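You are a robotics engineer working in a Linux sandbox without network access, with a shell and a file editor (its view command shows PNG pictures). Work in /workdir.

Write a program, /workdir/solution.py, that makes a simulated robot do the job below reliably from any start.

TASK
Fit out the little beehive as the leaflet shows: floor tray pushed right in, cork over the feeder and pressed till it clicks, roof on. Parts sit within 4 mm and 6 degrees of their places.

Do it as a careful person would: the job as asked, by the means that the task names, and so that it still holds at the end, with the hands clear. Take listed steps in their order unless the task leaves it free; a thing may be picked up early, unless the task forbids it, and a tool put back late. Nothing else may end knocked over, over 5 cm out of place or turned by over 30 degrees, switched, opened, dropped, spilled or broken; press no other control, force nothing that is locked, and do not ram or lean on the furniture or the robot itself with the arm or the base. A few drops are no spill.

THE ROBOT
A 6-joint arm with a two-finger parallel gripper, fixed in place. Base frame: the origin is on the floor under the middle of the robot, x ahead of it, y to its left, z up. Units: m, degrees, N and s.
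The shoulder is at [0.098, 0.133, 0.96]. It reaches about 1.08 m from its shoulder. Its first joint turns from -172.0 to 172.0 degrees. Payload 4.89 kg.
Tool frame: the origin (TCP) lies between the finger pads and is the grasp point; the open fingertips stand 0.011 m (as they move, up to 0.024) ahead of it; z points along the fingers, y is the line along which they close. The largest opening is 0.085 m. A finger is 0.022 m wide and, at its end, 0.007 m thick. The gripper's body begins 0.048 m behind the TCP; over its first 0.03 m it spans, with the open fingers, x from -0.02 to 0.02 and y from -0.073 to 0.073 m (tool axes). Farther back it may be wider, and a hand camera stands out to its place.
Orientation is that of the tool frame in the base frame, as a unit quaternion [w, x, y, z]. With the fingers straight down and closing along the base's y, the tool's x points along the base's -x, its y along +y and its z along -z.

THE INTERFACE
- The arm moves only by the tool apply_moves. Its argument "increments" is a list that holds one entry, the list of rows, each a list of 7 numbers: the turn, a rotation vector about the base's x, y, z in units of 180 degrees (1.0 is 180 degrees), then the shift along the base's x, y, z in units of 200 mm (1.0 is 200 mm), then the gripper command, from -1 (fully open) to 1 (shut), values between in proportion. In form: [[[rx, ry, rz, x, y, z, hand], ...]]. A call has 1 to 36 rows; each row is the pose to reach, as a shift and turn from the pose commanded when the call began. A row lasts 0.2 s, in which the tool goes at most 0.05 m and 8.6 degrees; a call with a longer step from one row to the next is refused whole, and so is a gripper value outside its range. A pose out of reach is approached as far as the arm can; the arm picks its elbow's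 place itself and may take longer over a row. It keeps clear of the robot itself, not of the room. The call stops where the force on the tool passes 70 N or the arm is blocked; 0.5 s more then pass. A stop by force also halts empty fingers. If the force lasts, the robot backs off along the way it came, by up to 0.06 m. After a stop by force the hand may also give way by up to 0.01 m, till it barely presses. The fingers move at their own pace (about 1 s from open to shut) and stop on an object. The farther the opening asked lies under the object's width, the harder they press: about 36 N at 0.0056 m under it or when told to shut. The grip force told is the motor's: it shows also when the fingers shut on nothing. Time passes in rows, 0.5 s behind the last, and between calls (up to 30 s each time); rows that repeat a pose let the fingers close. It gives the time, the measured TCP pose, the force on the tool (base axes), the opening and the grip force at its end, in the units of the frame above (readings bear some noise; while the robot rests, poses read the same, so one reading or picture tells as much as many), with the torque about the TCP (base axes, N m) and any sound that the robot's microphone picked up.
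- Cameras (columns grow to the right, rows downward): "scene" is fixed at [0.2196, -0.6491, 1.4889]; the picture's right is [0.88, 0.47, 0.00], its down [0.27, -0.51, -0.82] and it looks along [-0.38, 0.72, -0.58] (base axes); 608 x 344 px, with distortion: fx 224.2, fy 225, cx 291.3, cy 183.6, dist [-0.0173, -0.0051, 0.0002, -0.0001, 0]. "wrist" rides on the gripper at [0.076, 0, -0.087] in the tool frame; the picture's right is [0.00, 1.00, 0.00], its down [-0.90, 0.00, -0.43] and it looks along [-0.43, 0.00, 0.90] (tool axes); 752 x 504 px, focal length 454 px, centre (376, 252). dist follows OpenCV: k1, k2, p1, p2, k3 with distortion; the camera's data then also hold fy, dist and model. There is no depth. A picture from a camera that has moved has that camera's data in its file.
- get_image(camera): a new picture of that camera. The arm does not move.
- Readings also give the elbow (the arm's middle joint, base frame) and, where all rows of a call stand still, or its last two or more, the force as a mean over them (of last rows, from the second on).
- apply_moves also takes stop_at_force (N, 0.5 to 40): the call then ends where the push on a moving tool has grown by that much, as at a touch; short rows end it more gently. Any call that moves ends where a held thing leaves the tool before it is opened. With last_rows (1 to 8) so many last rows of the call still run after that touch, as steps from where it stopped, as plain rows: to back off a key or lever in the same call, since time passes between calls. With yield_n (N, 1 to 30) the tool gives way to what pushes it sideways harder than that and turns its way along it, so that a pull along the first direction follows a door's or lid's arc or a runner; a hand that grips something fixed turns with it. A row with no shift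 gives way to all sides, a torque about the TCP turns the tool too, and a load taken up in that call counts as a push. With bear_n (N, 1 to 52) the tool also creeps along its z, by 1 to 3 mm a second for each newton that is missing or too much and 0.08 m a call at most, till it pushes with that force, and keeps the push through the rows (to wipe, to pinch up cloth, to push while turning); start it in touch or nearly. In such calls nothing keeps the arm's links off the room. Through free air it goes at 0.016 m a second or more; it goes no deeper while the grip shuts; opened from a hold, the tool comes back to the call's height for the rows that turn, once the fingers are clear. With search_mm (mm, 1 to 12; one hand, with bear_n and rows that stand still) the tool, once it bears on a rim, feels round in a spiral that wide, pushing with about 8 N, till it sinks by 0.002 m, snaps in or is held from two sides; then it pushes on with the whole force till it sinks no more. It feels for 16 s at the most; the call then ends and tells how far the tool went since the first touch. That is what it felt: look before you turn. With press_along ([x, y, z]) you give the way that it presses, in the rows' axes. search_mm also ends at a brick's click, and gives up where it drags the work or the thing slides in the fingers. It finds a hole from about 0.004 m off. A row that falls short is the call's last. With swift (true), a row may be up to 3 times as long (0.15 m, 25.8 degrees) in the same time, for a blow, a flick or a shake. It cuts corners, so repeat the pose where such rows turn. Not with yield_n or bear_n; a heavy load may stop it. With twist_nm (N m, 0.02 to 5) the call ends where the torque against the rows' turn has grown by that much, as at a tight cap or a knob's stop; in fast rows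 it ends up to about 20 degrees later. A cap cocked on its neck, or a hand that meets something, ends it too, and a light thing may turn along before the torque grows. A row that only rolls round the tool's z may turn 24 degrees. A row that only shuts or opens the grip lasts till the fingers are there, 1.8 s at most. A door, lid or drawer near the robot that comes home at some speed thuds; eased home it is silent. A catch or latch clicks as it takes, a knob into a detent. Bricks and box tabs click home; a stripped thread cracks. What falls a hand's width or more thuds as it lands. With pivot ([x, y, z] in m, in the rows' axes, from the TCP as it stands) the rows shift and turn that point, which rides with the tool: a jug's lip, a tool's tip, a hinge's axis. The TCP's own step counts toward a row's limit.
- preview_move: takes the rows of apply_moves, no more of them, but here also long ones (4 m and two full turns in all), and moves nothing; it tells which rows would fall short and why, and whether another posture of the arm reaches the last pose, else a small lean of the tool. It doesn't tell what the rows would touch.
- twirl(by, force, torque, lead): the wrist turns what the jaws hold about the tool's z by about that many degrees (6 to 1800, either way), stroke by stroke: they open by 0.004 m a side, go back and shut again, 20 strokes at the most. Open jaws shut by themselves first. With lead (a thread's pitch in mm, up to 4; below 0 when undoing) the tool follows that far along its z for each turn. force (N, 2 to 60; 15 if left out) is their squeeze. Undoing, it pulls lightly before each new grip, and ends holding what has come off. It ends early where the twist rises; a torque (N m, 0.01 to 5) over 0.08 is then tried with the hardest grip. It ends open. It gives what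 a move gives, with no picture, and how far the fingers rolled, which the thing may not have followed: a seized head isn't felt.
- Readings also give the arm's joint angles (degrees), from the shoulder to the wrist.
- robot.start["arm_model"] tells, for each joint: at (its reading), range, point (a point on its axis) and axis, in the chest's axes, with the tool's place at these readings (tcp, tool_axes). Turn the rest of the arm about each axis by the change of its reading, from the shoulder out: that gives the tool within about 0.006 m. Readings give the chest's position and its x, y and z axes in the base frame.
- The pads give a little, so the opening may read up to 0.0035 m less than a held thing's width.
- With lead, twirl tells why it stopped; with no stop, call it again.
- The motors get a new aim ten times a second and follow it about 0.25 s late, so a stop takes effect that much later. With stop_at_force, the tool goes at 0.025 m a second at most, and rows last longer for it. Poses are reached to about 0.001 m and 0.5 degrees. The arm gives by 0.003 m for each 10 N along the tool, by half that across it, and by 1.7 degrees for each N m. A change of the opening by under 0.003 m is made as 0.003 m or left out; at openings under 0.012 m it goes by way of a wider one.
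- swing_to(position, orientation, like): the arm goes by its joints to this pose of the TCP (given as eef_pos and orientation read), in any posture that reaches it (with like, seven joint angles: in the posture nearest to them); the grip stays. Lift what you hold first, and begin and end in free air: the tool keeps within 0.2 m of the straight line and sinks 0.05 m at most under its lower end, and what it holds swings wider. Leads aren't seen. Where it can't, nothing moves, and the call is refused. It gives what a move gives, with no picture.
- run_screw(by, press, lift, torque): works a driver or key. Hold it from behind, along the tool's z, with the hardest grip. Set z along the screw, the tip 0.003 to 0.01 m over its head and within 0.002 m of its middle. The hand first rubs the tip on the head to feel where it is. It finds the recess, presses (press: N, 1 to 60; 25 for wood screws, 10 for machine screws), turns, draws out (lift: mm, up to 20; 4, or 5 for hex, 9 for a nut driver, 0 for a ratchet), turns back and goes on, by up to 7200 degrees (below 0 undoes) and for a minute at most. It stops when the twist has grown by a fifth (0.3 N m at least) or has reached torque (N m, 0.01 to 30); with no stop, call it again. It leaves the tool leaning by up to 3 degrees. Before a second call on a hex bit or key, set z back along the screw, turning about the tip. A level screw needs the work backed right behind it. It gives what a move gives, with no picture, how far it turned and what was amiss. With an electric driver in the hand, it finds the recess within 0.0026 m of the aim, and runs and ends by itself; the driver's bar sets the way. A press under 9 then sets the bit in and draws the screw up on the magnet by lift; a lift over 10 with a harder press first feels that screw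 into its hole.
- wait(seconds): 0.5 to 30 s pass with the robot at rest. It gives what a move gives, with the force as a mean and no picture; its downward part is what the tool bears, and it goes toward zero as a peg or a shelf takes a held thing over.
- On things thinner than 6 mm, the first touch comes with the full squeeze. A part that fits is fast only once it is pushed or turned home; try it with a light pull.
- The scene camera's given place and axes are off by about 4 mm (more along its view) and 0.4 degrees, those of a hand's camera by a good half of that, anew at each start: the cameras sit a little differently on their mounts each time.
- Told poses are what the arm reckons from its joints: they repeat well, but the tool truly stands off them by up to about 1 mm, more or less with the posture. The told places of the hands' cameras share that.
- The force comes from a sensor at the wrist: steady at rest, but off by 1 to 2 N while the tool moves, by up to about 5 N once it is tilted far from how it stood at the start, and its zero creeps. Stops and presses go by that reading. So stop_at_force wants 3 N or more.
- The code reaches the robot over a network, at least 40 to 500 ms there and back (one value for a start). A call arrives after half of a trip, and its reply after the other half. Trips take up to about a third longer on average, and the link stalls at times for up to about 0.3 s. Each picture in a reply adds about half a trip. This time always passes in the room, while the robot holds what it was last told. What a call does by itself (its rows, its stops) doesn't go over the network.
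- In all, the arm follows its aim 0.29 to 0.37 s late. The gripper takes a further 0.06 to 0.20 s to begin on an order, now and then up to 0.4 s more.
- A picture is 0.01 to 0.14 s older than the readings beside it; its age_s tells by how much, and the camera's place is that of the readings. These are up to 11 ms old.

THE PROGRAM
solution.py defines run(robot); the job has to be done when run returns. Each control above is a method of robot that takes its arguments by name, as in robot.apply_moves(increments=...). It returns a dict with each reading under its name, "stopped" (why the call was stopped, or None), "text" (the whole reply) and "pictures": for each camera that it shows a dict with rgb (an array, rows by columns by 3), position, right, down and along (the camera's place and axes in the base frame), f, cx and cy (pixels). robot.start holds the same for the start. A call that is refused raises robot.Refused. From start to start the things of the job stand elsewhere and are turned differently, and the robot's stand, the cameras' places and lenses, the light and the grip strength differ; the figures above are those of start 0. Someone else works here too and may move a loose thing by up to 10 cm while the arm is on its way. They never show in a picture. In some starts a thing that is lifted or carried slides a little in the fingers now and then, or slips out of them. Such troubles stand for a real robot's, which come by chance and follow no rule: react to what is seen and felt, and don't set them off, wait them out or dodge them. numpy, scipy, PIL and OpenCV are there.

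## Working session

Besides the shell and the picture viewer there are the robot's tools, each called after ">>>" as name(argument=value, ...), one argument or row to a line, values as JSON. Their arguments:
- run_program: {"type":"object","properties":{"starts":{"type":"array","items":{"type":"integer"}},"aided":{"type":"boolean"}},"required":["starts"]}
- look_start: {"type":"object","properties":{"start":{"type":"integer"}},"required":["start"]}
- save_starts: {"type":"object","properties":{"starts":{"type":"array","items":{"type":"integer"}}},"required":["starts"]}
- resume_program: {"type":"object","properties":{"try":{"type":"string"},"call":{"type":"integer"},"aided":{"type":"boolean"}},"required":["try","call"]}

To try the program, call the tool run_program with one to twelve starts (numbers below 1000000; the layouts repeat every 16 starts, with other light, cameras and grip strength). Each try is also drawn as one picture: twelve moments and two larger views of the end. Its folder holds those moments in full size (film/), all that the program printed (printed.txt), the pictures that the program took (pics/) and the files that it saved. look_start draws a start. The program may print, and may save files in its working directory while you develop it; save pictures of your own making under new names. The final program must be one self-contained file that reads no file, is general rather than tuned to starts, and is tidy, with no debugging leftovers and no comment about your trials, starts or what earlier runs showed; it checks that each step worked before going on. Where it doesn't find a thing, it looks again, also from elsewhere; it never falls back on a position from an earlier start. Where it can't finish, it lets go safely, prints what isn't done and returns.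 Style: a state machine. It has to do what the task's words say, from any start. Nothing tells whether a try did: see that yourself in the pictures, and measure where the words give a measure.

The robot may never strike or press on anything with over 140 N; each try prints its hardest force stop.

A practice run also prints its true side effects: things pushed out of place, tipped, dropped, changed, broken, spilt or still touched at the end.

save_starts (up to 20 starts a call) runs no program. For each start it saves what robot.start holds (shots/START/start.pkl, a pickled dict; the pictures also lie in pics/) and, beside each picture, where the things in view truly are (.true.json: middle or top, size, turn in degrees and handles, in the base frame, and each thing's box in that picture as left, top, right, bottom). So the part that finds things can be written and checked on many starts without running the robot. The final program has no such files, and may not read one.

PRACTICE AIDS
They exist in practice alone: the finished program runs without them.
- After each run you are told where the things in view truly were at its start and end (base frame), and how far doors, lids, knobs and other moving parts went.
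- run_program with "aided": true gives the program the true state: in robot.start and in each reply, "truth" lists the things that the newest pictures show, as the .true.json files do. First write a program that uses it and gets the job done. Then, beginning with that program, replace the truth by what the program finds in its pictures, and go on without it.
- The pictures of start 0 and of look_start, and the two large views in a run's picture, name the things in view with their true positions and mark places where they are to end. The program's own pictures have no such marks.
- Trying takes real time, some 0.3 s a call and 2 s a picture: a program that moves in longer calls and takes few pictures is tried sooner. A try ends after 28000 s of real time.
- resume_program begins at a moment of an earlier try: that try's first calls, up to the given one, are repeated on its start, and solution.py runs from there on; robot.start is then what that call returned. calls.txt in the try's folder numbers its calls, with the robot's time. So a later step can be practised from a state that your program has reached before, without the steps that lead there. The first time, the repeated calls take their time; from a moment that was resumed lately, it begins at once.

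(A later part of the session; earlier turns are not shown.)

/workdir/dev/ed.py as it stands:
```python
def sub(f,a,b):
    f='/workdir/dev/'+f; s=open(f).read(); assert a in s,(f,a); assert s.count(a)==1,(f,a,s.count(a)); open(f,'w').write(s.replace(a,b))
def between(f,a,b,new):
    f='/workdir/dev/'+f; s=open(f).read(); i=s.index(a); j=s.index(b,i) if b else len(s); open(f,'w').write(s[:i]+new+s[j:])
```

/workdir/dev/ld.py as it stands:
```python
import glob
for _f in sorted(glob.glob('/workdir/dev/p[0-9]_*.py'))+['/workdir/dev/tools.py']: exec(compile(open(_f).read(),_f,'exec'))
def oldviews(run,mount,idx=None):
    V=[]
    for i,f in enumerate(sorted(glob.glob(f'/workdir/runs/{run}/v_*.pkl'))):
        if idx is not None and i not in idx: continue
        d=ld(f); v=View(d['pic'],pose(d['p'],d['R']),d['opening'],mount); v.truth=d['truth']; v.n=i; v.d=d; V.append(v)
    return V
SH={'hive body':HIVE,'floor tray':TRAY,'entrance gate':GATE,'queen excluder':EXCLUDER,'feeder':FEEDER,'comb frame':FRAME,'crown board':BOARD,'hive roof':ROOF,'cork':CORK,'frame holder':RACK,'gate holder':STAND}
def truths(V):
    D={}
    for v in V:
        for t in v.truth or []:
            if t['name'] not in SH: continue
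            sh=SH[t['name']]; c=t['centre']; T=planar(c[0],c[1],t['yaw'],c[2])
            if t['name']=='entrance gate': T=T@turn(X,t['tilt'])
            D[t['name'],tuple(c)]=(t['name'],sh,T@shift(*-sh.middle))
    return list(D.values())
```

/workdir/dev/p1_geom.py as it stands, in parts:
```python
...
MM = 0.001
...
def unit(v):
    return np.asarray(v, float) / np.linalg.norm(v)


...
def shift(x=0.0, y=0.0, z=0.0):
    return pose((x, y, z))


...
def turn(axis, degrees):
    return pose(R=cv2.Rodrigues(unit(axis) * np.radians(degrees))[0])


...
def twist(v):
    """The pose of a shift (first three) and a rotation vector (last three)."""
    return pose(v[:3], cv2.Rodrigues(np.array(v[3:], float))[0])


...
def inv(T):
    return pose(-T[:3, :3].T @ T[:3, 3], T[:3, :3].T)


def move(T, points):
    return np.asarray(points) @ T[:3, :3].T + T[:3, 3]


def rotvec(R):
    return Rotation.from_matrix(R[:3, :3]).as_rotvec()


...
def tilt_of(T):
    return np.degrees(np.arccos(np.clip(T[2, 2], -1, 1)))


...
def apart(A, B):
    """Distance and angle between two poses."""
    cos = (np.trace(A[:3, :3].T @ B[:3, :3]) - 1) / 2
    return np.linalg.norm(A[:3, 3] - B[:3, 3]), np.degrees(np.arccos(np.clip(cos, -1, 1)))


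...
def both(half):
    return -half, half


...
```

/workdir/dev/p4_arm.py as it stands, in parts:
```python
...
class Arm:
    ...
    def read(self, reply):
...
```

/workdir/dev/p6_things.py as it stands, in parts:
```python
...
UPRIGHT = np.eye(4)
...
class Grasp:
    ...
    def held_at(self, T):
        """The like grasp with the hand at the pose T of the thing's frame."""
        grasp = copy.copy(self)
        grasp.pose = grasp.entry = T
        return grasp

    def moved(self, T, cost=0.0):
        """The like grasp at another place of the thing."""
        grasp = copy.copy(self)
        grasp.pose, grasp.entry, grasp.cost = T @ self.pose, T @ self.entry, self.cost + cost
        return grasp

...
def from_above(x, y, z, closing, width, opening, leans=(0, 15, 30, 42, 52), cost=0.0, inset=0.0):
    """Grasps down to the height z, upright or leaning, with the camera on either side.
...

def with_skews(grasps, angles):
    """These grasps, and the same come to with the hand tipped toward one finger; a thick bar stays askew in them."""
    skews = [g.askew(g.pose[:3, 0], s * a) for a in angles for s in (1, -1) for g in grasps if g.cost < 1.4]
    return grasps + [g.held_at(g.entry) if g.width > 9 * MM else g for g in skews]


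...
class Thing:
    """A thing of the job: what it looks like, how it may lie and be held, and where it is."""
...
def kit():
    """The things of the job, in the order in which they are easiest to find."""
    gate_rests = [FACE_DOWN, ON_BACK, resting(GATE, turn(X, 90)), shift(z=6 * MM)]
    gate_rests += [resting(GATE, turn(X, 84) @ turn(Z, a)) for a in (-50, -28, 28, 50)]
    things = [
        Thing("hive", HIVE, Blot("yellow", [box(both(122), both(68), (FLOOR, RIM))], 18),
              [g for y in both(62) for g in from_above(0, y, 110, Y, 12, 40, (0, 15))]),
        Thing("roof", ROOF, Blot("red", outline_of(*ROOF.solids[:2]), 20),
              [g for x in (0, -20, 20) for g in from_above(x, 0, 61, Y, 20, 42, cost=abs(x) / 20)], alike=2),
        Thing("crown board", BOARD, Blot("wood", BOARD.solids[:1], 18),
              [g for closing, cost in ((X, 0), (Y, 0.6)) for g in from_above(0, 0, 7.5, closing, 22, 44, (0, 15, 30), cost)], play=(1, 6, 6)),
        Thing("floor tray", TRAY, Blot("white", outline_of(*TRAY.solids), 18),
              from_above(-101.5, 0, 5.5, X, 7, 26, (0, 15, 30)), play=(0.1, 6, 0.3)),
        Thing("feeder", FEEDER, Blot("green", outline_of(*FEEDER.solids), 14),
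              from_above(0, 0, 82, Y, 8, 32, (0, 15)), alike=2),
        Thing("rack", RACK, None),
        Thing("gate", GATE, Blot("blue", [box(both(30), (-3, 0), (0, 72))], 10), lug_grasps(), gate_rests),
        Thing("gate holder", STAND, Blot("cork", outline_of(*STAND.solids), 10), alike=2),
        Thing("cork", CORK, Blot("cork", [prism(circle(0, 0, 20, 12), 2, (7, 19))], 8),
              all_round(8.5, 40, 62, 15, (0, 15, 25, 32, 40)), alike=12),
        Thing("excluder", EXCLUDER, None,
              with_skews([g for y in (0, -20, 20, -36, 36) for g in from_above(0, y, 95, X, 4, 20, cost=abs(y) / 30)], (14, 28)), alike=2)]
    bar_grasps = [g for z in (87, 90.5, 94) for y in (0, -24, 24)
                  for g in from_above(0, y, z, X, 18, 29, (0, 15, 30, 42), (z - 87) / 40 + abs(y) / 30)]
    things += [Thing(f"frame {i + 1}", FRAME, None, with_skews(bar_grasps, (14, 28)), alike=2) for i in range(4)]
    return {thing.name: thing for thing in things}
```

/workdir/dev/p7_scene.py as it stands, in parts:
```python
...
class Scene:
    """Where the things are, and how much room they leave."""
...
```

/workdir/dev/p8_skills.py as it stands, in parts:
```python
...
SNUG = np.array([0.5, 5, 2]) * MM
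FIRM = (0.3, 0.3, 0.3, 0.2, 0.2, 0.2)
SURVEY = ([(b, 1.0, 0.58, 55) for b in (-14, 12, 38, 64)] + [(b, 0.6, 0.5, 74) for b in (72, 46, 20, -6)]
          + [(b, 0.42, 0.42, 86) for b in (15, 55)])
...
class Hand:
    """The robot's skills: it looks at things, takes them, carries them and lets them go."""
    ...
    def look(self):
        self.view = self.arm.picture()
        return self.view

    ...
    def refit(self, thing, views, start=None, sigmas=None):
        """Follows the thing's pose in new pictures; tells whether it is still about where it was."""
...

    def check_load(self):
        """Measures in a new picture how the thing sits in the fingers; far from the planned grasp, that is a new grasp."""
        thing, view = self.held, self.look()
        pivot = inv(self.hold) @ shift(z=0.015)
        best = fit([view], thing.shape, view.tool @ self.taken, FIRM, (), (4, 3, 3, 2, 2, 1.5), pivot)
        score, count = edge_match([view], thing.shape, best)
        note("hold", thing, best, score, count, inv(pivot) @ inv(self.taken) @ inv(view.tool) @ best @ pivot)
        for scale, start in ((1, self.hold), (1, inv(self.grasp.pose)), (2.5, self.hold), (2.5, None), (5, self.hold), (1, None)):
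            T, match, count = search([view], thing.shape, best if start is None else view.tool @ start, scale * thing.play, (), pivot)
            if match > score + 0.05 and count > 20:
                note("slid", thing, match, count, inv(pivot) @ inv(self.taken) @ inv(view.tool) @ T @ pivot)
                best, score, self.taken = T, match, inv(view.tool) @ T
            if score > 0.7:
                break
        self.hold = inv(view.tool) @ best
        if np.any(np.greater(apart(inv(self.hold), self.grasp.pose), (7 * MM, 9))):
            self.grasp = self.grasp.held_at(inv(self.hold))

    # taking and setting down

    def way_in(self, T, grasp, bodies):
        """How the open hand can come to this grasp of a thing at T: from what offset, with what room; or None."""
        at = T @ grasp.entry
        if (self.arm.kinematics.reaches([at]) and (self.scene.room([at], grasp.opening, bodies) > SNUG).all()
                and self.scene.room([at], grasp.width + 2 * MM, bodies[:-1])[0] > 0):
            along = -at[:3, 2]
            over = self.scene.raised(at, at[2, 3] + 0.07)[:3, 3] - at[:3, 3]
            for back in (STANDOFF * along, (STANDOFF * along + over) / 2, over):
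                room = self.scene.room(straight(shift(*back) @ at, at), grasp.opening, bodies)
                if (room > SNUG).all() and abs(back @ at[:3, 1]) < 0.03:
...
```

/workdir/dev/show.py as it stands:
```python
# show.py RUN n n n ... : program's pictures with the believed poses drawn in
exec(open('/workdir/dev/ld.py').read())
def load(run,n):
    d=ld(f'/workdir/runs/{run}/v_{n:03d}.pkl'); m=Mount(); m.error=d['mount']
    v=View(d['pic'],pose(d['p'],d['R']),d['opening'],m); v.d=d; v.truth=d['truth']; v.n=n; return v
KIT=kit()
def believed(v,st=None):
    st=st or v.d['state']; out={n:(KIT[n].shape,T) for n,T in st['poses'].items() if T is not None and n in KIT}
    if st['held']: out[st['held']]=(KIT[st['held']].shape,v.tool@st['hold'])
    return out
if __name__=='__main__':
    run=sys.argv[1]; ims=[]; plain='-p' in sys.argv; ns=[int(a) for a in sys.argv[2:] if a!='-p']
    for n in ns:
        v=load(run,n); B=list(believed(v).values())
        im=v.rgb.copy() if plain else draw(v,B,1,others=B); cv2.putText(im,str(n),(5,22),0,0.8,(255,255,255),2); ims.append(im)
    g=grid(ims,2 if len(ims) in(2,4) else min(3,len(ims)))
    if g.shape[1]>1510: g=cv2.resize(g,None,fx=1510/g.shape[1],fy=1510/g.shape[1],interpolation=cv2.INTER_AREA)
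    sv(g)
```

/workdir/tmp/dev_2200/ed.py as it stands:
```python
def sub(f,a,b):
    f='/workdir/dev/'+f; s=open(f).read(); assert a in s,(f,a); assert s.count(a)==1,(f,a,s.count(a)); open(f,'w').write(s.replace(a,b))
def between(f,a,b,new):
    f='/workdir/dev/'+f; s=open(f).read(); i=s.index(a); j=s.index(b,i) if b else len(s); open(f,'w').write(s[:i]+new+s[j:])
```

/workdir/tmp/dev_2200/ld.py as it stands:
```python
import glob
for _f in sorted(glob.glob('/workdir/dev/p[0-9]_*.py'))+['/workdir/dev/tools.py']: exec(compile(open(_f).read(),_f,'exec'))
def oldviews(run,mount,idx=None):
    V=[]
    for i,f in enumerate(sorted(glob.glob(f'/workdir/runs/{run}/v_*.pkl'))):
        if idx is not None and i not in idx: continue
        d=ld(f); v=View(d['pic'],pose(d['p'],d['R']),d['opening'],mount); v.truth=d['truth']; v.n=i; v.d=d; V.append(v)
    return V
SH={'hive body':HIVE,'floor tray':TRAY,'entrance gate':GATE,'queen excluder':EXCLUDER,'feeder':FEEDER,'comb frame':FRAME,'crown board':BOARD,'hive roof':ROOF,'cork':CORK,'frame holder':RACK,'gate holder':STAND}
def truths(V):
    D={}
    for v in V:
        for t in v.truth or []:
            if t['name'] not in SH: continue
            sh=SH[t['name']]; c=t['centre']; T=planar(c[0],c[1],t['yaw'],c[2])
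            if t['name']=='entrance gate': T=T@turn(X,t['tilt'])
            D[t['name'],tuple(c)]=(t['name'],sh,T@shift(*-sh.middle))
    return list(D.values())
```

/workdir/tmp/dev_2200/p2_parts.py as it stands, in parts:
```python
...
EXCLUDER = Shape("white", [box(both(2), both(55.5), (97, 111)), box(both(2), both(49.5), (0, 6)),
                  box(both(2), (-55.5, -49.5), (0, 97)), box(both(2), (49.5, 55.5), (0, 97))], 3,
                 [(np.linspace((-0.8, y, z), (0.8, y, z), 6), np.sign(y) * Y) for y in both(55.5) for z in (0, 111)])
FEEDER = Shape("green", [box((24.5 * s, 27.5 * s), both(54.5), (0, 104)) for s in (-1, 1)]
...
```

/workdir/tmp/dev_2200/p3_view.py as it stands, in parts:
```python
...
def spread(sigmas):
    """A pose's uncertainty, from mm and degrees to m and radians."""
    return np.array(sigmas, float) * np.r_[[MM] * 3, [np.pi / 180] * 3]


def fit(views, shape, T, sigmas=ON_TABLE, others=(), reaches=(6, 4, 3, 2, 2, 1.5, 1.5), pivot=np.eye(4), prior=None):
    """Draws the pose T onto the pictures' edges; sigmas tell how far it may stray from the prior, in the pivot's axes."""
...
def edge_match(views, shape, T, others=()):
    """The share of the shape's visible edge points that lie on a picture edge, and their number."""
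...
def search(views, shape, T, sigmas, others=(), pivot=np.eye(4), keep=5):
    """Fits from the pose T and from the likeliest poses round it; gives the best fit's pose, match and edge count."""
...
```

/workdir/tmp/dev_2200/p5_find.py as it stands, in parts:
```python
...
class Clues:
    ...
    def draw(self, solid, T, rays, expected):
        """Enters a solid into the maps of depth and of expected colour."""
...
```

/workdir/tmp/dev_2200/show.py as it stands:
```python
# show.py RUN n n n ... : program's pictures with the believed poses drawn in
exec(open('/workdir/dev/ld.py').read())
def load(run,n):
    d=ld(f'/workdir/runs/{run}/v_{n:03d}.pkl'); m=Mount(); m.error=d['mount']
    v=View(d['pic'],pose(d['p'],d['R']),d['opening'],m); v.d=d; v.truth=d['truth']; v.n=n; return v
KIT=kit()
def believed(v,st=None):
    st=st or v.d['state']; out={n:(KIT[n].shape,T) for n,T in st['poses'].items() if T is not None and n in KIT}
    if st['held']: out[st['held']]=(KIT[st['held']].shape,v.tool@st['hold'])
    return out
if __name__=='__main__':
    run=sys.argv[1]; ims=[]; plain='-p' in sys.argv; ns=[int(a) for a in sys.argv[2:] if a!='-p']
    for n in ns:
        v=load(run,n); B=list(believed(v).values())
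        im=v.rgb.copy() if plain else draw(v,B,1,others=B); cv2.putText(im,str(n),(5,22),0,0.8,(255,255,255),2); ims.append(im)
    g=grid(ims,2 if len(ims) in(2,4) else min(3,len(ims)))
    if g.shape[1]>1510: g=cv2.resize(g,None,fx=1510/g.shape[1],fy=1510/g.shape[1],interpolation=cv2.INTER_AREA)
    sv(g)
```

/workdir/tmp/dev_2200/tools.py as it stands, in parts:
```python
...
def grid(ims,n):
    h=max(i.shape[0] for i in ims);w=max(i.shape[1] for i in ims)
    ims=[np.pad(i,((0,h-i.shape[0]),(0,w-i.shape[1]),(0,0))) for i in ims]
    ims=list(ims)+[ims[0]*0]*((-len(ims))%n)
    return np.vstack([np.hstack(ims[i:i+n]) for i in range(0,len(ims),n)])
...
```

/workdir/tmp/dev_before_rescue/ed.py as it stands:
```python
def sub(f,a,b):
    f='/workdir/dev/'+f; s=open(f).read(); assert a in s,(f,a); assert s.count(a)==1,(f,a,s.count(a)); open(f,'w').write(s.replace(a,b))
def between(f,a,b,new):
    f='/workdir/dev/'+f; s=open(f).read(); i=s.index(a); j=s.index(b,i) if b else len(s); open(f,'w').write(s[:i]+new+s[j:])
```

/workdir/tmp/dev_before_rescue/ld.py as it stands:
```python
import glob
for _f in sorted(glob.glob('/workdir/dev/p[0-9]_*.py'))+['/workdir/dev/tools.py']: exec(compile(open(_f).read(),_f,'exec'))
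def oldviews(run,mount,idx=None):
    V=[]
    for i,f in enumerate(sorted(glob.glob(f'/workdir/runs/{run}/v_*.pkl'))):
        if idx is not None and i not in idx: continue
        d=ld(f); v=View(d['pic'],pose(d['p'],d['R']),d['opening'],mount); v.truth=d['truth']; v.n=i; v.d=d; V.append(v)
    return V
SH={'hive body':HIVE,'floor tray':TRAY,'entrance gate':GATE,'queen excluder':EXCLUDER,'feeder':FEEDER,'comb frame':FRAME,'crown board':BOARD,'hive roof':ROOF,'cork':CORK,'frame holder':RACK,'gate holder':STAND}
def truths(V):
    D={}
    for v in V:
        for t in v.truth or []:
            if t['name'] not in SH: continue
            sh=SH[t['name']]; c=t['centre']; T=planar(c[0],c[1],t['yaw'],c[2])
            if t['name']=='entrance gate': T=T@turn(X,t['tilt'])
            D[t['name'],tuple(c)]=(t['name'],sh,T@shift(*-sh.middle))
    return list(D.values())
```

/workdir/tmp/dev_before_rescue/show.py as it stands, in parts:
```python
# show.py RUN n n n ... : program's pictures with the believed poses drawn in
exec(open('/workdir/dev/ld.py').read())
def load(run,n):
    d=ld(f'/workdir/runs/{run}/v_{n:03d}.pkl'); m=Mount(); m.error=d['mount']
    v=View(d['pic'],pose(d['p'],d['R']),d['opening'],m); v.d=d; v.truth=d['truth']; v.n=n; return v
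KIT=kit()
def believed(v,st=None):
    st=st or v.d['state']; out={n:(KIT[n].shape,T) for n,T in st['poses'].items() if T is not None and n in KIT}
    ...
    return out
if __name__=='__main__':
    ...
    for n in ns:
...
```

```bash
cd /workdir; cat > tmp/m2.py <<'E'
import sys; sys.argv=['x']
exec(open('/workdir/dev/show.py').read().split("if __name__")[0])
np.set_printoptions(precision=1,suppress=True,linewidth=200)
rows=ld('tmp/holds.pkl'); out=collections.defaultdict(list)
for r in rows:
    if not(r['held'].startswith('frame') or r['held'] in('crown board','feeder')): continue
    f=f"/workdir/runs/{r['run']}/v_%03d.pkl"
    if not os.path.exists(f%(r['n']+1)): continue
    d=ld(f%r['n']); st=ld(f%(r['n']+1))['state']; H=st['poses']['hive']
    if np.linalg.norm((d['p']-H[:3,3])[:2])>0.1 or not st['hold'] is not None: continue
    hv=[t for t in d['truth'] if t['name']=='hive body']
    if not hv or st['held'] not in(None,r['held']): continue
    sh=KIT[r['held']].shape
    eh=d['R'].T@(move(H,(0,-0.015,0.073))-hv[0]['centre'])*1000
    ep=move(st['hold'],sh.middle)*1000-r['loc']
    out[r['run'],r['held'][:5]].append(np.r_[eh,ep,ep-eh])
A=collections.defaultdict(list)
for (run,k),e in out.items():
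    e=np.median(e,0); A[k].append(e)
    if k=='frame': print(run,k,e[:3],e[3:6],e[6:])
for k,e in A.items(): print(k,np.median(e,0),np.std(e,0))
E
sed -i '1a import os' tmp/m2.py; python3 tmp/m2.py
```

```text
020_start0 frame [-1.6 -0.4 -0.1] [-1.1 -0.2  1.3] [0.5 0.1 1.4]
020_start10 frame [-0.5  0.1  0.2] [-0.   0.2 -0.1] [ 0.4  0.1 -0.3]
020_start3 frame [-0.6  0.5  0.4] [-0.3  0.7  0.5] [ 0.3 -0.1  0.1]
020_start4 frame [-0.8 -1.   0. ] [ 0.1 -0.1  0.6] [0.9 0.8 0.4]
020_start5 frame [-0.3 -0.4  0.1] [-0.3 -0.4  0.1] [-0.  -0.1 -0.1]
020_start7 frame [-1.   0.9  0.3] [-0.5  0.1  0.4] [ 0.4 -0.9  0.2]
021_start12 frame [-0.1  0.1  0.1] [ 0.3 -0.1  0.2] [ 0.2 -0.3  0. ]
021_start13 frame [-0.6  0.5  0.2] [-0.7  0.4  0.1] [ 0.   0.  -0.1]
021_start15 frame [-0.4 -0.  -0.2] [-0.4  0.2 -0.3] [-0.1  0.3 -0.2]
021_start17 frame [ 0.   0.3 -0. ] [-0.2  0.5 -0. ] [-0.2  0.2 -0. ]
021_start18 frame [-0.5  0.9  0.2] [-0.5  0.2 -0.4] [-0.1 -0.7 -0.6]
021_start20 frame [0.2 0.4 0.1] [ 0.1 -0.2  0.4] [-0.1 -0.6  0.2]
021_start6 frame [-0.2  0.1  0. ] [0.  0.1 0.4] [0.2 0.  0.3]
021_start9 frame [ 0.  -0.3  0.2] [ 0.  -0.1 -0.1] [-0.   0.2 -0.3]
022_start0 frame [-1.6 -1.4  0. ] [-1.4 -0.1  0.3] [0.2 1.3 0.2]
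022_start10 frame [-0.2 -0.5  0.1] [-0.2 -0.  -0.1] [-0.   0.6 -0.2]
022_start11 frame [-0.2 -0.1  0.1] [-0.1  0.   0.1] [-0.2  0.1  0.1]
022_start14 frame [ 0.7  0.4 -0.4] [ 0.1  0.6 -0.3] [-0.6  0.3 -0.1]
022_start5 frame [-0.4  0.   0.1] [-0.5 -0.1  0.1] [ 0.  -0.2  0. ]
022_start8 frame [ 0.4  0.1 -0. ] [ 0.1  0.3 -0.2] [-0.3  0.3 -0.3]
027_start3 frame [-0.5  0.6  0.5] [-0.1  0.5  0.9] [ 0.4 -0.2  0.5]
027_start6 frame [ 0.3 -0.4  0. ] [ 0.3 -0.   0.6] [-0.   0.4  0.6]
028_start7 frame [-1.2  0.2  0.3] [-0.2  0.3  0.1] [ 1.1  0.1 -0.2]
feede [ 0.   0.   0.2 -1.   0.1  0.2 -0.9  0.   0.1] [0.6 0.5 0.2 0.4 0.4 0.3 0.6 0.4 0.2]
frame [-0.4  0.1  0.1 -0.2  0.1  0.1  0.   0.1  0. ] [0.6 0.5 0.2 0.4 0.3 0.4 0.4 0.5 0.4]
crown [-0.4 -0.1 -0.  -0.2  0.   0.6  0.2  0.1  0.5] [0.4 0.7 0.1 0.4 0.4 0.5 0.6 0.7 0.5]
```

```bash
cd /workdir; python3 -c "
import pickle
d=pickle.load(open('runs/028_start7/v_001.pkl','rb'))
for i in range(10):
  for t in pickle.load(open('runs/028_start7/v_%03d.pkl'%i,'rb'))['truth']:
    if t['name'] in('feeder',): print(t)
" | head -1
cat > tmp/h2.py <<'E'
import sys,time,os
A=sys.argv[1:]; sys.argv=['x']
exec(open('/workdir/dev/show.py').read().split("if __name__")[0])
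from multiprocessing import Pool
cv2.setNumThreads(1)
def note(*a): pass
np.set_printoptions(precision=1,suppress=True,linewidth=200)
rows=ld('/workdir/tmp/holds.pkl'); seqs=[]
for r in rows:
    if seqs and seqs[-1][-1]['run']==r['run'] and seqs[-1][-1]['held']==r['held'] and seqs[-1][-1]['n']==r['n']-1: seqs[-1].append(r)
    else: seqs.append([r])
KEY={'exclu':[(0,-55,0),(0,55,0)],'frame':[(0,-61,92),(0,61,92)],'feede':[(0,-55,0),(0,55,0)],'gate':[(-30,0,0),(30,0,0)],'floor':[(105,0,0)],'crown':[(-115,0,0),(115,0,0)],'cork':[(0,0,0)],'roof':[(-120,0,0),(120,0,0)]}
def hand(name,hold,grasp=None):
    h=Hand.__new__(Hand); h.held=KIT[name]; h.hold=h.taken=hold
    G=[g for g in h.held.grasps+[g for l in h.held.lays for g in l.grasps]]
    h.grasp=grasp or min(G,key=lambda g:np.dot(apart(g.pose,inv(hold)),(1,MM))); return h
def one(seq):
    name=seq[0]['held']; sh=KIT[name].shape; h=hand(name,seq[0]['hold']); out=[]; rng=np.random.default_rng(seq[0]['n']); K=np.array(KEY[name[:5]])*MM; t0=time.time()
    for i,r in enumerate(seq[:3]):
        v=load(r['run'],r['n']); h.look=lambda:v; h.check_load(); T=v.tool@h.hold
        e=move(h.hold,sh.middle)*1000-r['loc']; t=tilt_of(T); et=min(abs(t-r['tilt']),abs(180-t-r['tilt']))
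        out.append((name[:5],'real',r['run'],r['n'],np.r_[e,et]))
        if i==1 and np.abs(e).max()<2 and et<1.6:
            P=shift(z=0.015); g=v.tool[2,:3]*(1,0,1); g=-unit(g)
            for kind,d in(('down',np.r_[g*rng.uniform(2,12)*MM+rng.normal()*0.6*MM*X,0,np.radians(rng.normal()*0.8),0]),('any',rng.normal(size=6)*spread((3,0.1,3,0.2,3,0.2)))):
                k=hand(name,P@twist(-d)@inv(P)@h.hold); k.look=lambda:v; k.check_load()
                out.append((name[:5],kind,r['run'],r['n'],np.r_[np.linalg.norm((move(inv(h.hold)@k.hold,K)-K)*(1,1,0.3),axis=1).max()/MM,d[[0,2]]*1000,np.degrees(d[4])]))
    return out
if __name__=='__main__':
    S=[s for s in seqs if s[0]['held'][:5] in KEY and(not A or s[0]['held'][:5] in A) and s[0]['held'] not in('frame 2','frame 4')]
    t0=time.time(); R=sum(Pool(2).map(one,S,1),[])
    for k in KEY:
        E=np.array([r[4] for r in R if r[0]==k and r[1]=='real'])
        if not len(E): continue
        bad=[r for r in R if r[0]==k and r[1]=='real' and(np.abs(r[4][:3]).max()>2.4 or r[4][3]>2)]
        print(k,len(E),'med',np.median(E,0),'sd',E.std(0),'bad',len(bad),*[f'{kind}: {sum(r[4][0]>1.2 for r in R if r[:2]==(k,kind))}/{sum(r[:2]==(k,kind) for r in R)}' for kind in('down','any')])
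        for r in bad[:6]: print('    ',*r[2:])
        if A:
            for r in R:
                if r[:2]==(k,'down') and r[4][0]>1.2: print('    down',*r[2:])
    print('%.0f s'%(time.time()-t0))
E
OMP_NUM_THREADS=1 python3 tmp/h2.py
```

```text
{'name': 'feeder', 'centre': [0.202, 0.518, 0.792], 'size': [0.055, 0.109, 0.104], 'yaw': 124.0, 'tilt': 0, 'foot_top_z': [0.74, 0.844]}
exclu 54 med [-0.8  0.1  0.5  0.3] sd [2.7 0.5 1.8 1.9] bad 11 down: 2/19 any: 4/19
     020_start0 38 [-1.4 -0.2  3.5  1.2]
     020_start3 36 [-1.2  0.8  4.1  0.3]
     020_start3 37 [-0.7 -0.2  3.4  0.4]
     020_start3 38 [-1.1  0.1  2.8  0. ]
     021_start12 34 [-0.8  0.5  2.6  0.2]
     021_start12 35 [-0.9 -0.2  2.7  0.2]
frame 96 med [-0.3  0.1  0.   0.2] sd [0.5 0.5 0.4 0.3] bad 1 down: 1/45 any: 1/45
     022_start11 49 [1.3 0.6 1.4 2.1]
feede 65 med [-1.   0.2  0.2  0.4] sd [0.5 0.4 0.4 0.2] bad 2 down: 2/22 any: 0/22
     020_start0 43 [-2.6  0.3  0.1  0.8]
     022_start0 44 [-2.5 -0.6  0.8  0.6]
gate 167 med [-1.2  0.   0.7  0.6] sd [0.5 0.5 0.6 0.4] bad 10 down: 0/8 any: 0/8
     021_start13 25 [-2.8  0.6  1.7  0.7]
     022_start0 29 [-2.6  0.1  0.5  0.3]
     022_start0 35 [-2.5  0.1  1.8  0.3]
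     022_start8 27 [-2.5  0.6  1.   0.1]
     022_start8 33 [-1.8 -0.3  0.4  2. ]
     027_start17 63 [-1.5  0.8  2.4  0.2]
floor 90 med [-0.8  0.3  0.4  0.4] sd [0.6 0.4 0.9 0.4] bad 1 down: 4/38 any: 0/38
     028_start9 17 [-0.4  0.7 -1.3  2.9]
crown 54 med [-0.1  0.1  0.6  0.2] sd [0.5 0.4 0.4 0.1] bad 0 down: 1/22 any: 0/22
cork 47 med [-0.6  0.1  1.3  0.3] sd [0.5 0.5 0.6 0.2] bad 2 down: 0/20 any: 0/20
     021_start13 72 [-0.6  1.3  2.4  0.3]
     027_start3 114 [-0.8  0.7  2.5  0.2]
roof 54 med [ 0.1 -0.1  0.6  0.2] sd [0.9 0.5 0.4 0.1] bad 0 down: 5/20 any: 11/20
94 s
```

```bash
cd /workdir; cp -r dev tmp/dev_2230; cat > tmp/e.py <<'E'
exec(open('/workdir/dev/ed.py').read())
sub('p2_parts.py',"[(np.linspace((-0.8, y, z), (0.8, y, z), 6), np.sign(y) * Y) for y in both(55.5) for z in (0, 111)])",
 "[(np.linspace((-0.8, y, z), (0.8, y, z), n), np.sign(y) * Y) for y in both(55.5) for z, n in ((0, 12), (111, 28))])")
between('p8_skills.py',"    def check_load(self):","    # taking and setting down",'''    def check_load(self):
        """Measures in a new picture how the thing sits in the fingers; far from the planned grasp, that is a new grasp.

        It has likeliest stayed as it was or slid down; any other change needs better proof.
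        """
        thing, view = self.held, self.look()
        down = turn(Y, np.degrees(np.arctan2(-view.tool[2, 0], -view.tool[2, 2])))
        pivot, was = inv(self.hold) @ shift(z=0.015) @ down, view.tool @ self.taken
        best = fit([view], thing.shape, was, thing.play * (0.06, 1, 0.06, 1, 0.03, 1), (), (4, 3, 3, 2, 2, 1.5), pivot)
        score, points = edge_match([view], thing.shape, best)
        note("hold", thing, best, score, points, inv(pivot) @ inv(was) @ best @ pivot)
        sunk = thing.play * (0.2, 1, 1, 1, 0.15, 1)
        for sigmas, start in ((sunk, self.hold @ pivot @ shift(z=0.005) @ inv(pivot)), (thing.play, self.hold),
                              (thing.play, inv(self.grasp.pose)), (2.5 * thing.play, self.hold), (2.5 * thing.play, None),
                              (5 * thing.play, self.hold), (thing.play, None)):
            T, match, count = search([view], thing.shape, best if start is None else view.tool @ start, sigmas, (), pivot)
            off = inv(pivot) @ inv(was) @ T @ pivot
            doubt = 0.04 + min(0.01 * (abs(off[0, 3] / MM) + apart(off, UPRIGHT)[1]), 0.08)
            merit = match * min(count / max(points, 1), 1) ** 0.5 - doubt
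            if merit > score and count > 20:
                note("slid", thing, match, count, off)
                best, score, self.taken = T, merit, inv(view.tool) @ T
            if score > 0.7 and sigmas is not sunk:
                break
        self.hold = inv(view.tool) @ best
        if np.any(np.greater(apart(inv(self.hold), self.grasp.pose), (7 * MM, 9))):
            self.grasp = self.grasp.held_at(inv(self.hold))

''')
sub('p8_skills.py',"FIRM = (0.3, 0.3, 0.3, 0.2, 0.2, 0.2)\n","")
E
python3 tmp/e.py; OMP_NUM_THREADS=1 python3 tmp/h2.py
```

```text
exclu 54 med [-0.8  0.   0.7  0.3] sd [0.7 0.5 1.8 0.4] bad 10 down: 5/20 any: 5/20
     020_start3 36 [-1.2  0.8  4.1  0.3]
     020_start3 37 [-0.6 -0.2  3.4  0.5]
     020_start3 38 [-1.1  0.2  2.8  0. ]
     021_start12 34 [-0.8  0.5  2.5  0.2]
     021_start12 35 [-0.9 -0.2  2.6  0.3]
     021_start17 31 [-2.1 -0.2  6.   0.4]
frame 96 med [-0.3  0.1  0.1  0.2] sd [0.5 0.5 0.5 0.3] bad 1 down: 0/45 any: 0/45
     022_start11 49 [1.3 0.6 1.4 2.1]
feede 65 med [-1.   0.2  0.2  0.5] sd [0.6 0.5 0.8 0.3] bad 3 down: 0/21 any: 0/21
     020_start0 43 [-2.6  0.3  0.1  0.8]
     020_start7 37 [-0.1 -0.4 -5.2  0.2]
     022_start0 44 [-2.4 -0.7  0.9  0.5]
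gate 167 med [-1.2  0.   0.7  0.6] sd [3.2 0.8 1.7 2.1] bad 8 down: 1/9 any: 0/9
     020_start3 20 [-3.   0.9  1.9  5.6]
     021_start13 25 [ 40.    8.3 -20.1  27.6]
     022_start0 35 [-2.4  0.   1.7  0.2]
     022_start8 27 [-2.4  0.6  0.9  0.2]
     027_start17 63 [-1.5  0.8  2.4  0.2]
     027_start6 56 [-0.7 -0.1  2.8  0.1]
floor 90 med [-0.8  0.3  0.3  0.4] sd [0.6 0.4 0.8 0.3] bad 0 down: 0/37 any: 0/37
crown 54 med [-0.1  0.1  0.5  0.2] sd [0.5 0.5 0.4 0.1] bad 0 down: 1/22 any: 1/22
cork 47 med [-0.6  0.   1.3  0.3] sd [0.5 0.5 0.6 0.2] bad 2 down: 0/20 any: 0/20
     021_start13 72 [-0.6  1.3  2.4  0.3]
     027_start3 114 [-0.8  0.7  2.5  0.2]
roof 54 med [ 0.1 -0.1  0.6  0.2] sd [1.  0.5 0.4 0.1] bad 2 down: 0/19 any: 12/19
     021_start9 105 [ 2.5 -0.3  1.2  0.3]
     021_start9 106 [ 2.8 -0.3  0.8  0.3]
149 s
```

```bash
cd /workdir; cat > tmp/h3.py <<'E'
import sys
B=sys.argv[1:]; sys.argv=['x']
src=open('/workdir/tmp/h2.py').read().split("if __name__")[0]; exec(src)
def _fmt(a):
    if isinstance(a,Thing): return a.name
    if isinstance(a,np.ndarray) and a.shape==(4,4): return '[%s|%s]'%(' '.join('%.1f'%x for x in a[:3,3]*1000),' '.join('%.1f'%x for x in np.degrees(rotvec(a))))
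    return '%.3g'%a if isinstance(a,float) else str(a)
def note(*a): print(*map(_fmt,a))
ims=[]
for run,n in zip(B[::2],B[1::2]):
    seq=[s for s in seqs if s[0]['run']==run and any(r['n']==int(n) for r in s)][0]; h=hand(seq[0]['held'],seq[0]['hold'])
    for r in seq:
        v=load(run,r['n']); h.look=lambda:v; print(run,r['n']); h.check_load()
        if r['n']==int(n): ims.append(draw(v,[(h.held.shape,v.tool@h.hold)],1)); break
sv(grid(ims,2))
E
python3 tmp/h3.py 021_start13 25 020_start7 37
```

```text
Traceback (most recent call last):
  File "/workdir/tmp/h3.py", line 3, in <module>
    src=open('/workdir/tmp/h2.py').read().split("if __name__")[0]; exec(src)
                                                                   ~~~~^^^^^
  File "<string>", line 3
    exec(open('/workdir/dev/show.py').read().split("
                                                   ^
SyntaxError: unterminated string literal (detected at line 3)
```

View /workdir/tmp/o.png

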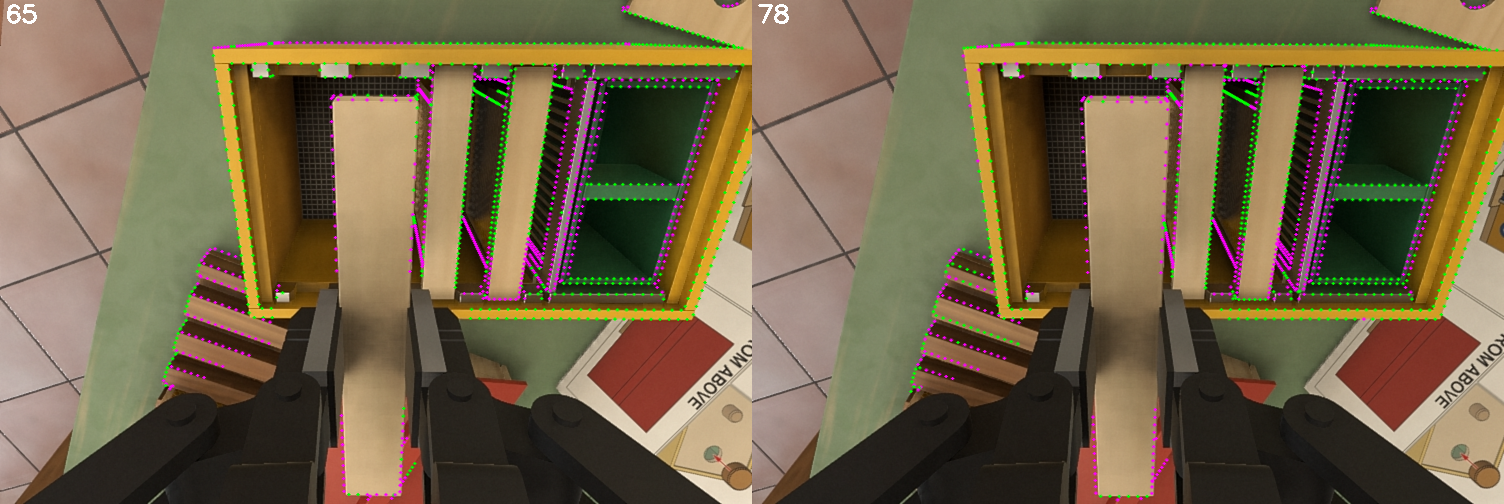

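```bash
cd /workdir; sed -i 's/split("if __name__")\[0\]; exec(src)/split("\\nif __name__")[0]; exec(src)/' tmp/h3.py; python3 tmp/h3.py 021_start13 25 020_start7 37
```

```text
021_start13 25
hold gate [598.7 227.9 814.0|0.6 0.4 79.4] 0.659 98 [-0.6 -0.1 0.2|-0.1 -0.1 -0.0]
slid gate 0.726 97 [-0.6 -0.0 1.1|-0.3 -0.7 -0.0]
slid gate 0.733 97 [-0.5 -0.1 1.1|-0.3 -0.8 -0.0]
slid gate 0.736 97 [-0.5 -0.0 1.1|-0.3 -0.8 -0.0]
slid gate 0.807 118 [-1.5 6.7 -37.6|-2.1 27.7 0.5]
020_start7 36
hold feeder [200.7 517.9 779.1|0.4 0.2 123.7] 0.633 168 [-0.3 -0.3 0.1|-0.3 -0.2 -0.2]
020_start7 37
hold feeder [563.1 72.6 1023.6|15.9 28.9 129.9] 0.57 169 [0.1 -0.6 -0.1|0.0 -0.2 -0.2]
slid feeder 0.652 163 [0.3 -0.6 -4.8|-0.1 0.1 -0.2]
slid feeder 0.652 163 [0.3 -0.6 -4.8|-0.1 0.1 -0.2]
```

```bash
cd /workdir; cat > tmp/e.py <<'E'
exec(open('/workdir/dev/ed.py').read())
between('p8_skills.py',"        sunk = thing.play","        self.hold = inv(view.tool) @ best",'''        guesses = [(0.2, 1, self.hold @ pivot @ shift(z=0.005) @ inv(pivot)), (1, 1, self.hold), (1, 1, inv(self.grasp.pose)),
                   (2.5, 2.5, self.hold), (2.5, 2.5, None), (5, 5, self.hold), (1, 1, None)]
        for across, along, start in guesses:
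            start = best if start is None else view.tool @ start
            T, match, count = search([view], thing.shape, start, thing.play * (across, 1, along, 1, across, 1), (), pivot)
            off = inv(pivot) @ inv(was) @ T @ pivot
            oddness = (abs(off[0, 3]) + max(-off[2, 3], 0)) / MM + apart(off, UPRIGHT)[1]
            merit = match * min(count / max(points, 1), 1) ** 0.5 - 0.04 - 0.04 * np.log1p(oddness / 2)
            if merit > score and count > 20:
                note("slid", thing, match, count, off)
                best, score, self.taken = T, merit, inv(view.tool) @ T
            if score > 0.62 and across >= 1:
                break
''')
sub('p6_things.py',"""        Thing("excluder", EXCLUDER, None,
              with_skews([g for y in (0, -20, 20, -36, 36) for g in from_above(0, y, 95, X, 4, 20, cost=abs(y) / 30)], (14, 28)), alike=2)]
""","""        Thing("excluder", EXCLUDER, None, with_skews(sheet_grasps(), (14, 28)), alike=2)]
""")
sub('p6_things.py',"def with_skews(",'''def sheet_grasps():
    """Grasps on the excluder's top, best a little off its middle so that both its upper corners are in sight."""
    grasps = [g for y in (-7, 7, -21, 21, -36, 36) for g in from_above(0, y, 95, X, 4, 20)]
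    return [g.moved(UPRIGHT, abs(move(inv(g.pose), (0, 0, 0.095))[0] - 0.007) / 0.03) for g in grasps]


def with_skews(''')
E
python3 tmp/e.py
python3 - <<'E'
s=open('/workdir/tmp/h2.py').read()
s=s.replace("h=hand(name,seq[0]['hold']); out=[]","h=hand(name,first(seq)); out=[]").replace("def one(seq):",'''def first(seq):
    r=seq[0]
    if r['held']!='excluder': return r['hold']
    v=load(r['run'],r['n']-2); w=load(r['run'],r['n']-1); st=v.d['state']; h=Hand.__new__(Hand); h.scene=Scene(None); h.held=None
    for k,T in st['poses'].items(): h.scene.things[k].pose=T
    class A: tool=v.tool
    h.arm=A; t=h.scene.things['excluder']; h.refit(t,[v])
    return r['hold']@inv(w.d['state']['poses']['excluder'])@t.pose
def one(seq):''')
open('/workdir/tmp/h2.py','w').write(s)
E
OMP_NUM_THREADS=1 python3 tmp/h2.py
```

```text
exclu 54 med [-0.8  0.1  0.5  0.3] sd [0.7 0.5 1.9 0.4] bad 10 down: 4/18 any: 9/18
     020_start3 36 [-1.2  0.8  4.2  0.3]
     020_start3 37 [-0.7 -0.2  3.5  0.5]
     020_start3 38 [-1.1  0.2  2.9  0. ]
     020_start7 31 [-1.7  0.3  4.6  0.1]
     020_start7 32 [-0.9  0.6  4.   1. ]
     021_start13 29 [-0.7  0.   2.6  0.3]
frame 96 med [-0.3  0.1  0.1  0.2] sd [0.5 0.5 0.4 0.2] bad 0 down: 0/47 any: 1/47
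feede 65 med [-1.   0.2  0.3  0.3] sd [0.5 0.5 0.4 0.2] bad 1 down: 1/22 any: 0/22
     022_start0 44 [-2.4 -0.7  0.9  0.5]
gate 167 med [-1.2  0.   0.8  0.6] sd [0.5 0.6 0.6 0.4] bad 8 down: 0/9 any: 0/9
     020_start3 20 [-0.6  4.6  1.4  0.4]
     021_start13 25 [-2.8  0.6  1.7  0.7]
     022_start0 35 [-2.4  0.   1.7  0.2]
     022_start8 27 [-2.5  0.6  0.9  0.2]
     027_start30 59 [-1.6  0.2  2.4  0.4]
     027_start6 56 [-0.7 -0.1  2.8  0.1]
floor 90 med [-0.8  0.3  0.3  0.3] sd [0.6 0.4 0.7 0.3] bad 0 down: 0/38 any: 0/38
crown 54 med [-0.1  0.1  0.5  0.2] sd [0.4 0.4 0.4 0.1] bad 0 down: 1/22 any: 1/22
cork 47 med [-0.6  0.   1.2  0.3] sd [0.5 0.5 0.6 0.2] bad 2 down: 0/20 any: 0/20
     021_start13 72 [-0.6  1.3  2.4  0.3]
     027_start3 114 [-0.8  0.7  2.5  0.2]
roof 54 med [ 0.1 -0.1  0.6  0.2] sd [1.  0.5 0.4 0.1] bad 2 down: 1/19 any: 11/19
     021_start9 105 [ 2.5 -0.3  1.2  0.3]
     021_start9 106 [ 2.8 -0.3  0.8  0.3]
105 s
```

```bash
cd /workdir; sed -i "s/h=hand(seq\[0\]\['held'\],seq\[0\]\['hold'\])/h=hand(seq[0]['held'],first(seq))/; s/ims.append(draw(v,\[(h.held.shape,v.tool@h.hold)\],1))/ims.append(draw(v,[(h.held.shape,v.tool@h.hold)],1)[:,276:476])/; s/grid(ims,2)/grid(ims,6)/" tmp/h3.py; python3 tmp/h3.py 020_start3 36 020_start7 31 021_start13 29 021_start17 31 028_start9 59 028_start8 42 | cut -c1-120
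```

```text
refit excluder [866.3 -197.9 747.3|1.0 2.2 -47.4] 0.734 204
020_start3 36
hold excluder [868.3 -199.2 787.1|1.1 1.1 -47.7] 0.365 146 [-0.4 -0.6 -0.1|-0.4 0.4 0.1]
slid excluder 0.902 147 [-1.0 -0.9 2.6|0.5 0.3 -0.3]
slid excluder 0.904 147 [-1.1 -0.9 2.7|0.5 0.3 -0.3]
refit excluder [778.7 -71.2 747.2|0.1 0.3 -44.9] 0.675 251
020_start7 31
hold excluder [777.7 -69.7 787.4|0.6 1.0 -45.1] 0.494 177 [-0.2 0.5 -0.0|-0.8 -0.1 0.2]
slid excluder 0.854 149 [3.1 0.6 4.0|-1.7 -0.1 0.1]
slid excluder 0.916 149 [3.3 0.6 3.5|-1.8 0.4 0.1]
refit excluder [749.7 -32.0 747.6|-0.1 -0.1 -44.7] 0.712 244
021_start13 29
hold excluder [751.0 -33.6 787.9|-0.5 -0.9 -45.0] 0.432 147 [0.0 0.6 0.0|0.4 -0.0 0.2]
slid excluder 0.57 166 [-0.6 0.5 2.6|0.5 -3.4 0.3]
slid excluder 0.928 147 [11.5 0.6 2.0|-0.6 0.2 0.2]
refit excluder [872.7 -47.9 747.7|0.7 1.9 -42.7] 0.636 193
021_start17 31
hold excluder [874.7 -50.6 787.5|0.2 0.4 -42.8] 0.887 149 [-0.0 -0.4 0.1|-1.2 0.1 0.1]
refit excluder [839.3 -134.9 747.8|0.0 0.1 -41.5] 0.724 215
028_start9 57
hold excluder [841.3 -137.6 783.0|-0.9 -1.4 -40.9] 0.485 149 [-0.3 0.4 -0.1|1.0 0.3 -0.6]
slid excluder 0.923 149 [-0.4 1.0 -0.0|-0.5 0.2 -0.0]
028_start9 58
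hold excluder [669.0 235.3 898.0|0.3 0.2 74.4] 0.399 149 [-0.1 -0.0 0.0|0.0 -0.0 0.3]
slid excluder 0.683 146 [-0.1 0.3 13.5|0.2 1.1 0.1]
slid excluder 0.694 149 [-0.2 0.3 10.1|0.4 -1.3 0.1]
028_start9 59
hold excluder [682.4 233.1 906.7|-4.8 -5.0 74.3] 0.767 147 [0.1 -0.1 0.1|0.0 -0.3 0.2]
slid excluder 0.826 147 [0.0 -0.1 7.6|0.1 -0.1 0.2]
refit excluder [704.1 -133.6 747.3|-0.2 -0.4 -54.1] 0.763 204
028_start8 41
hold excluder [703.7 -134.6 786.5|-0.5 -0.6 -54.4] 0.423 175 [-0.3 0.1 -0.1|0.1 0.2 0.3]
slid excluder 0.842 175 [-0.1 0.1 -0.7|-1.8 0.2 0.4]
028_start8 42
hold excluder [575.6 242.1 898.4|0.4 0.2 65.5] 0.659 175 [-0.3 0.0 0.0|0.3 -0.1 0.1]
```

View /workdir/tmp/o.png

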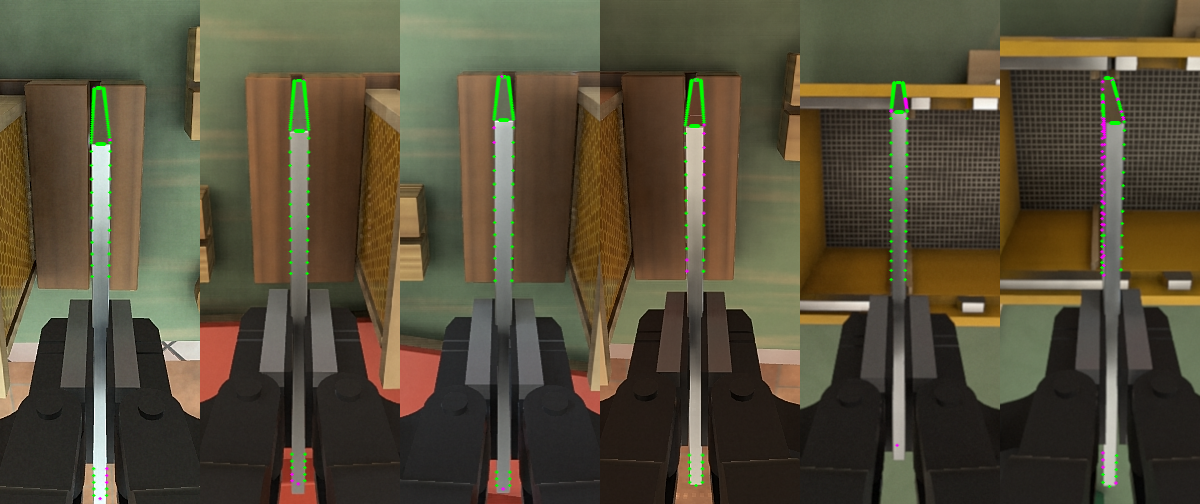

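```bash
cd /workdir; cat > tmp/e.py <<'E'
exec(open('/workdir/dev/ed.py').read())
sub('p2_parts.py',"[(np.linspace((-0.8, y, z), (0.8, y, z), n), np.sign(y) * Y) for y in both(55.5) for z, n in ((0, 12), (111, 28))])",
 "[(np.linspace((-0.8, y, z), (0.8, y, z), count), normal)\n                  for y in both(55.5) for z, count, normal in ((0, 12, np.sign(y) * Y), (111, 24, Z))])")
E
python3 tmp/e.py;  OMP_NUM_THREADS=1 python3 tmp/h2.py exclu;  python3 tmp/h3.py 028_start9 60 | cut -c1-120
```

```text
exclu 54 med [-0.8  0.   0.5  0.2] sd [0.6 0.5 1.2 0.4] bad 5 down: 1/24 any: 5/24
     020_start3 36 [-1.2  0.8  4.6  0.3]
     020_start3 37 [-0.7 -0.2  3.9  0.5]
     020_start3 38 [-1.1  0.2  3.3  0. ]
     021_start17 31 [-1.3 -0.2  5.1  0. ]
     028_start8 43 [-4.7  0.6  3.6  2.7]
    down 021_start20 34 [ 1.2 -0.4  6.4  0.5]
17 s
refit excluder [839.3 -134.9 747.0|0.0 0.1 -41.5] 0.743 234
028_start9 57
hold excluder [841.1 -137.2 782.9|-0.7 -1.2 -40.9] 0.478 168 [-0.3 0.5 -0.8|0.8 0.2 -0.6]
slid excluder 0.925 168 [-0.3 1.0 -0.8|-0.5 0.2 -0.0]
slid excluder 0.925 168 [-0.3 1.0 -0.8|-0.5 0.2 -0.0]
028_start9 58
hold excluder [669.0 235.3 898.0|0.3 0.2 74.4] 0.354 168 [-0.1 -0.1 0.0|0.0 -0.0 0.3]
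slid excluder 0.721 168 [-0.2 0.3 10.1|0.6 -1.3 0.2]
slid excluder 0.73 168 [-0.2 0.3 10.2|0.4 -1.4 0.1]
028_start9 59
hold excluder [682.5 233.1 906.1|-4.8 -5.1 74.3] 0.803 166 [0.1 -0.1 0.6|0.0 -0.2 0.2]
028_start9 60
hold excluder [682.9 233.1 905.7|-4.9 -5.1 74.0] 0.773 166 [-0.0 -0.2 0.6|0.0 -0.4 0.1]
```

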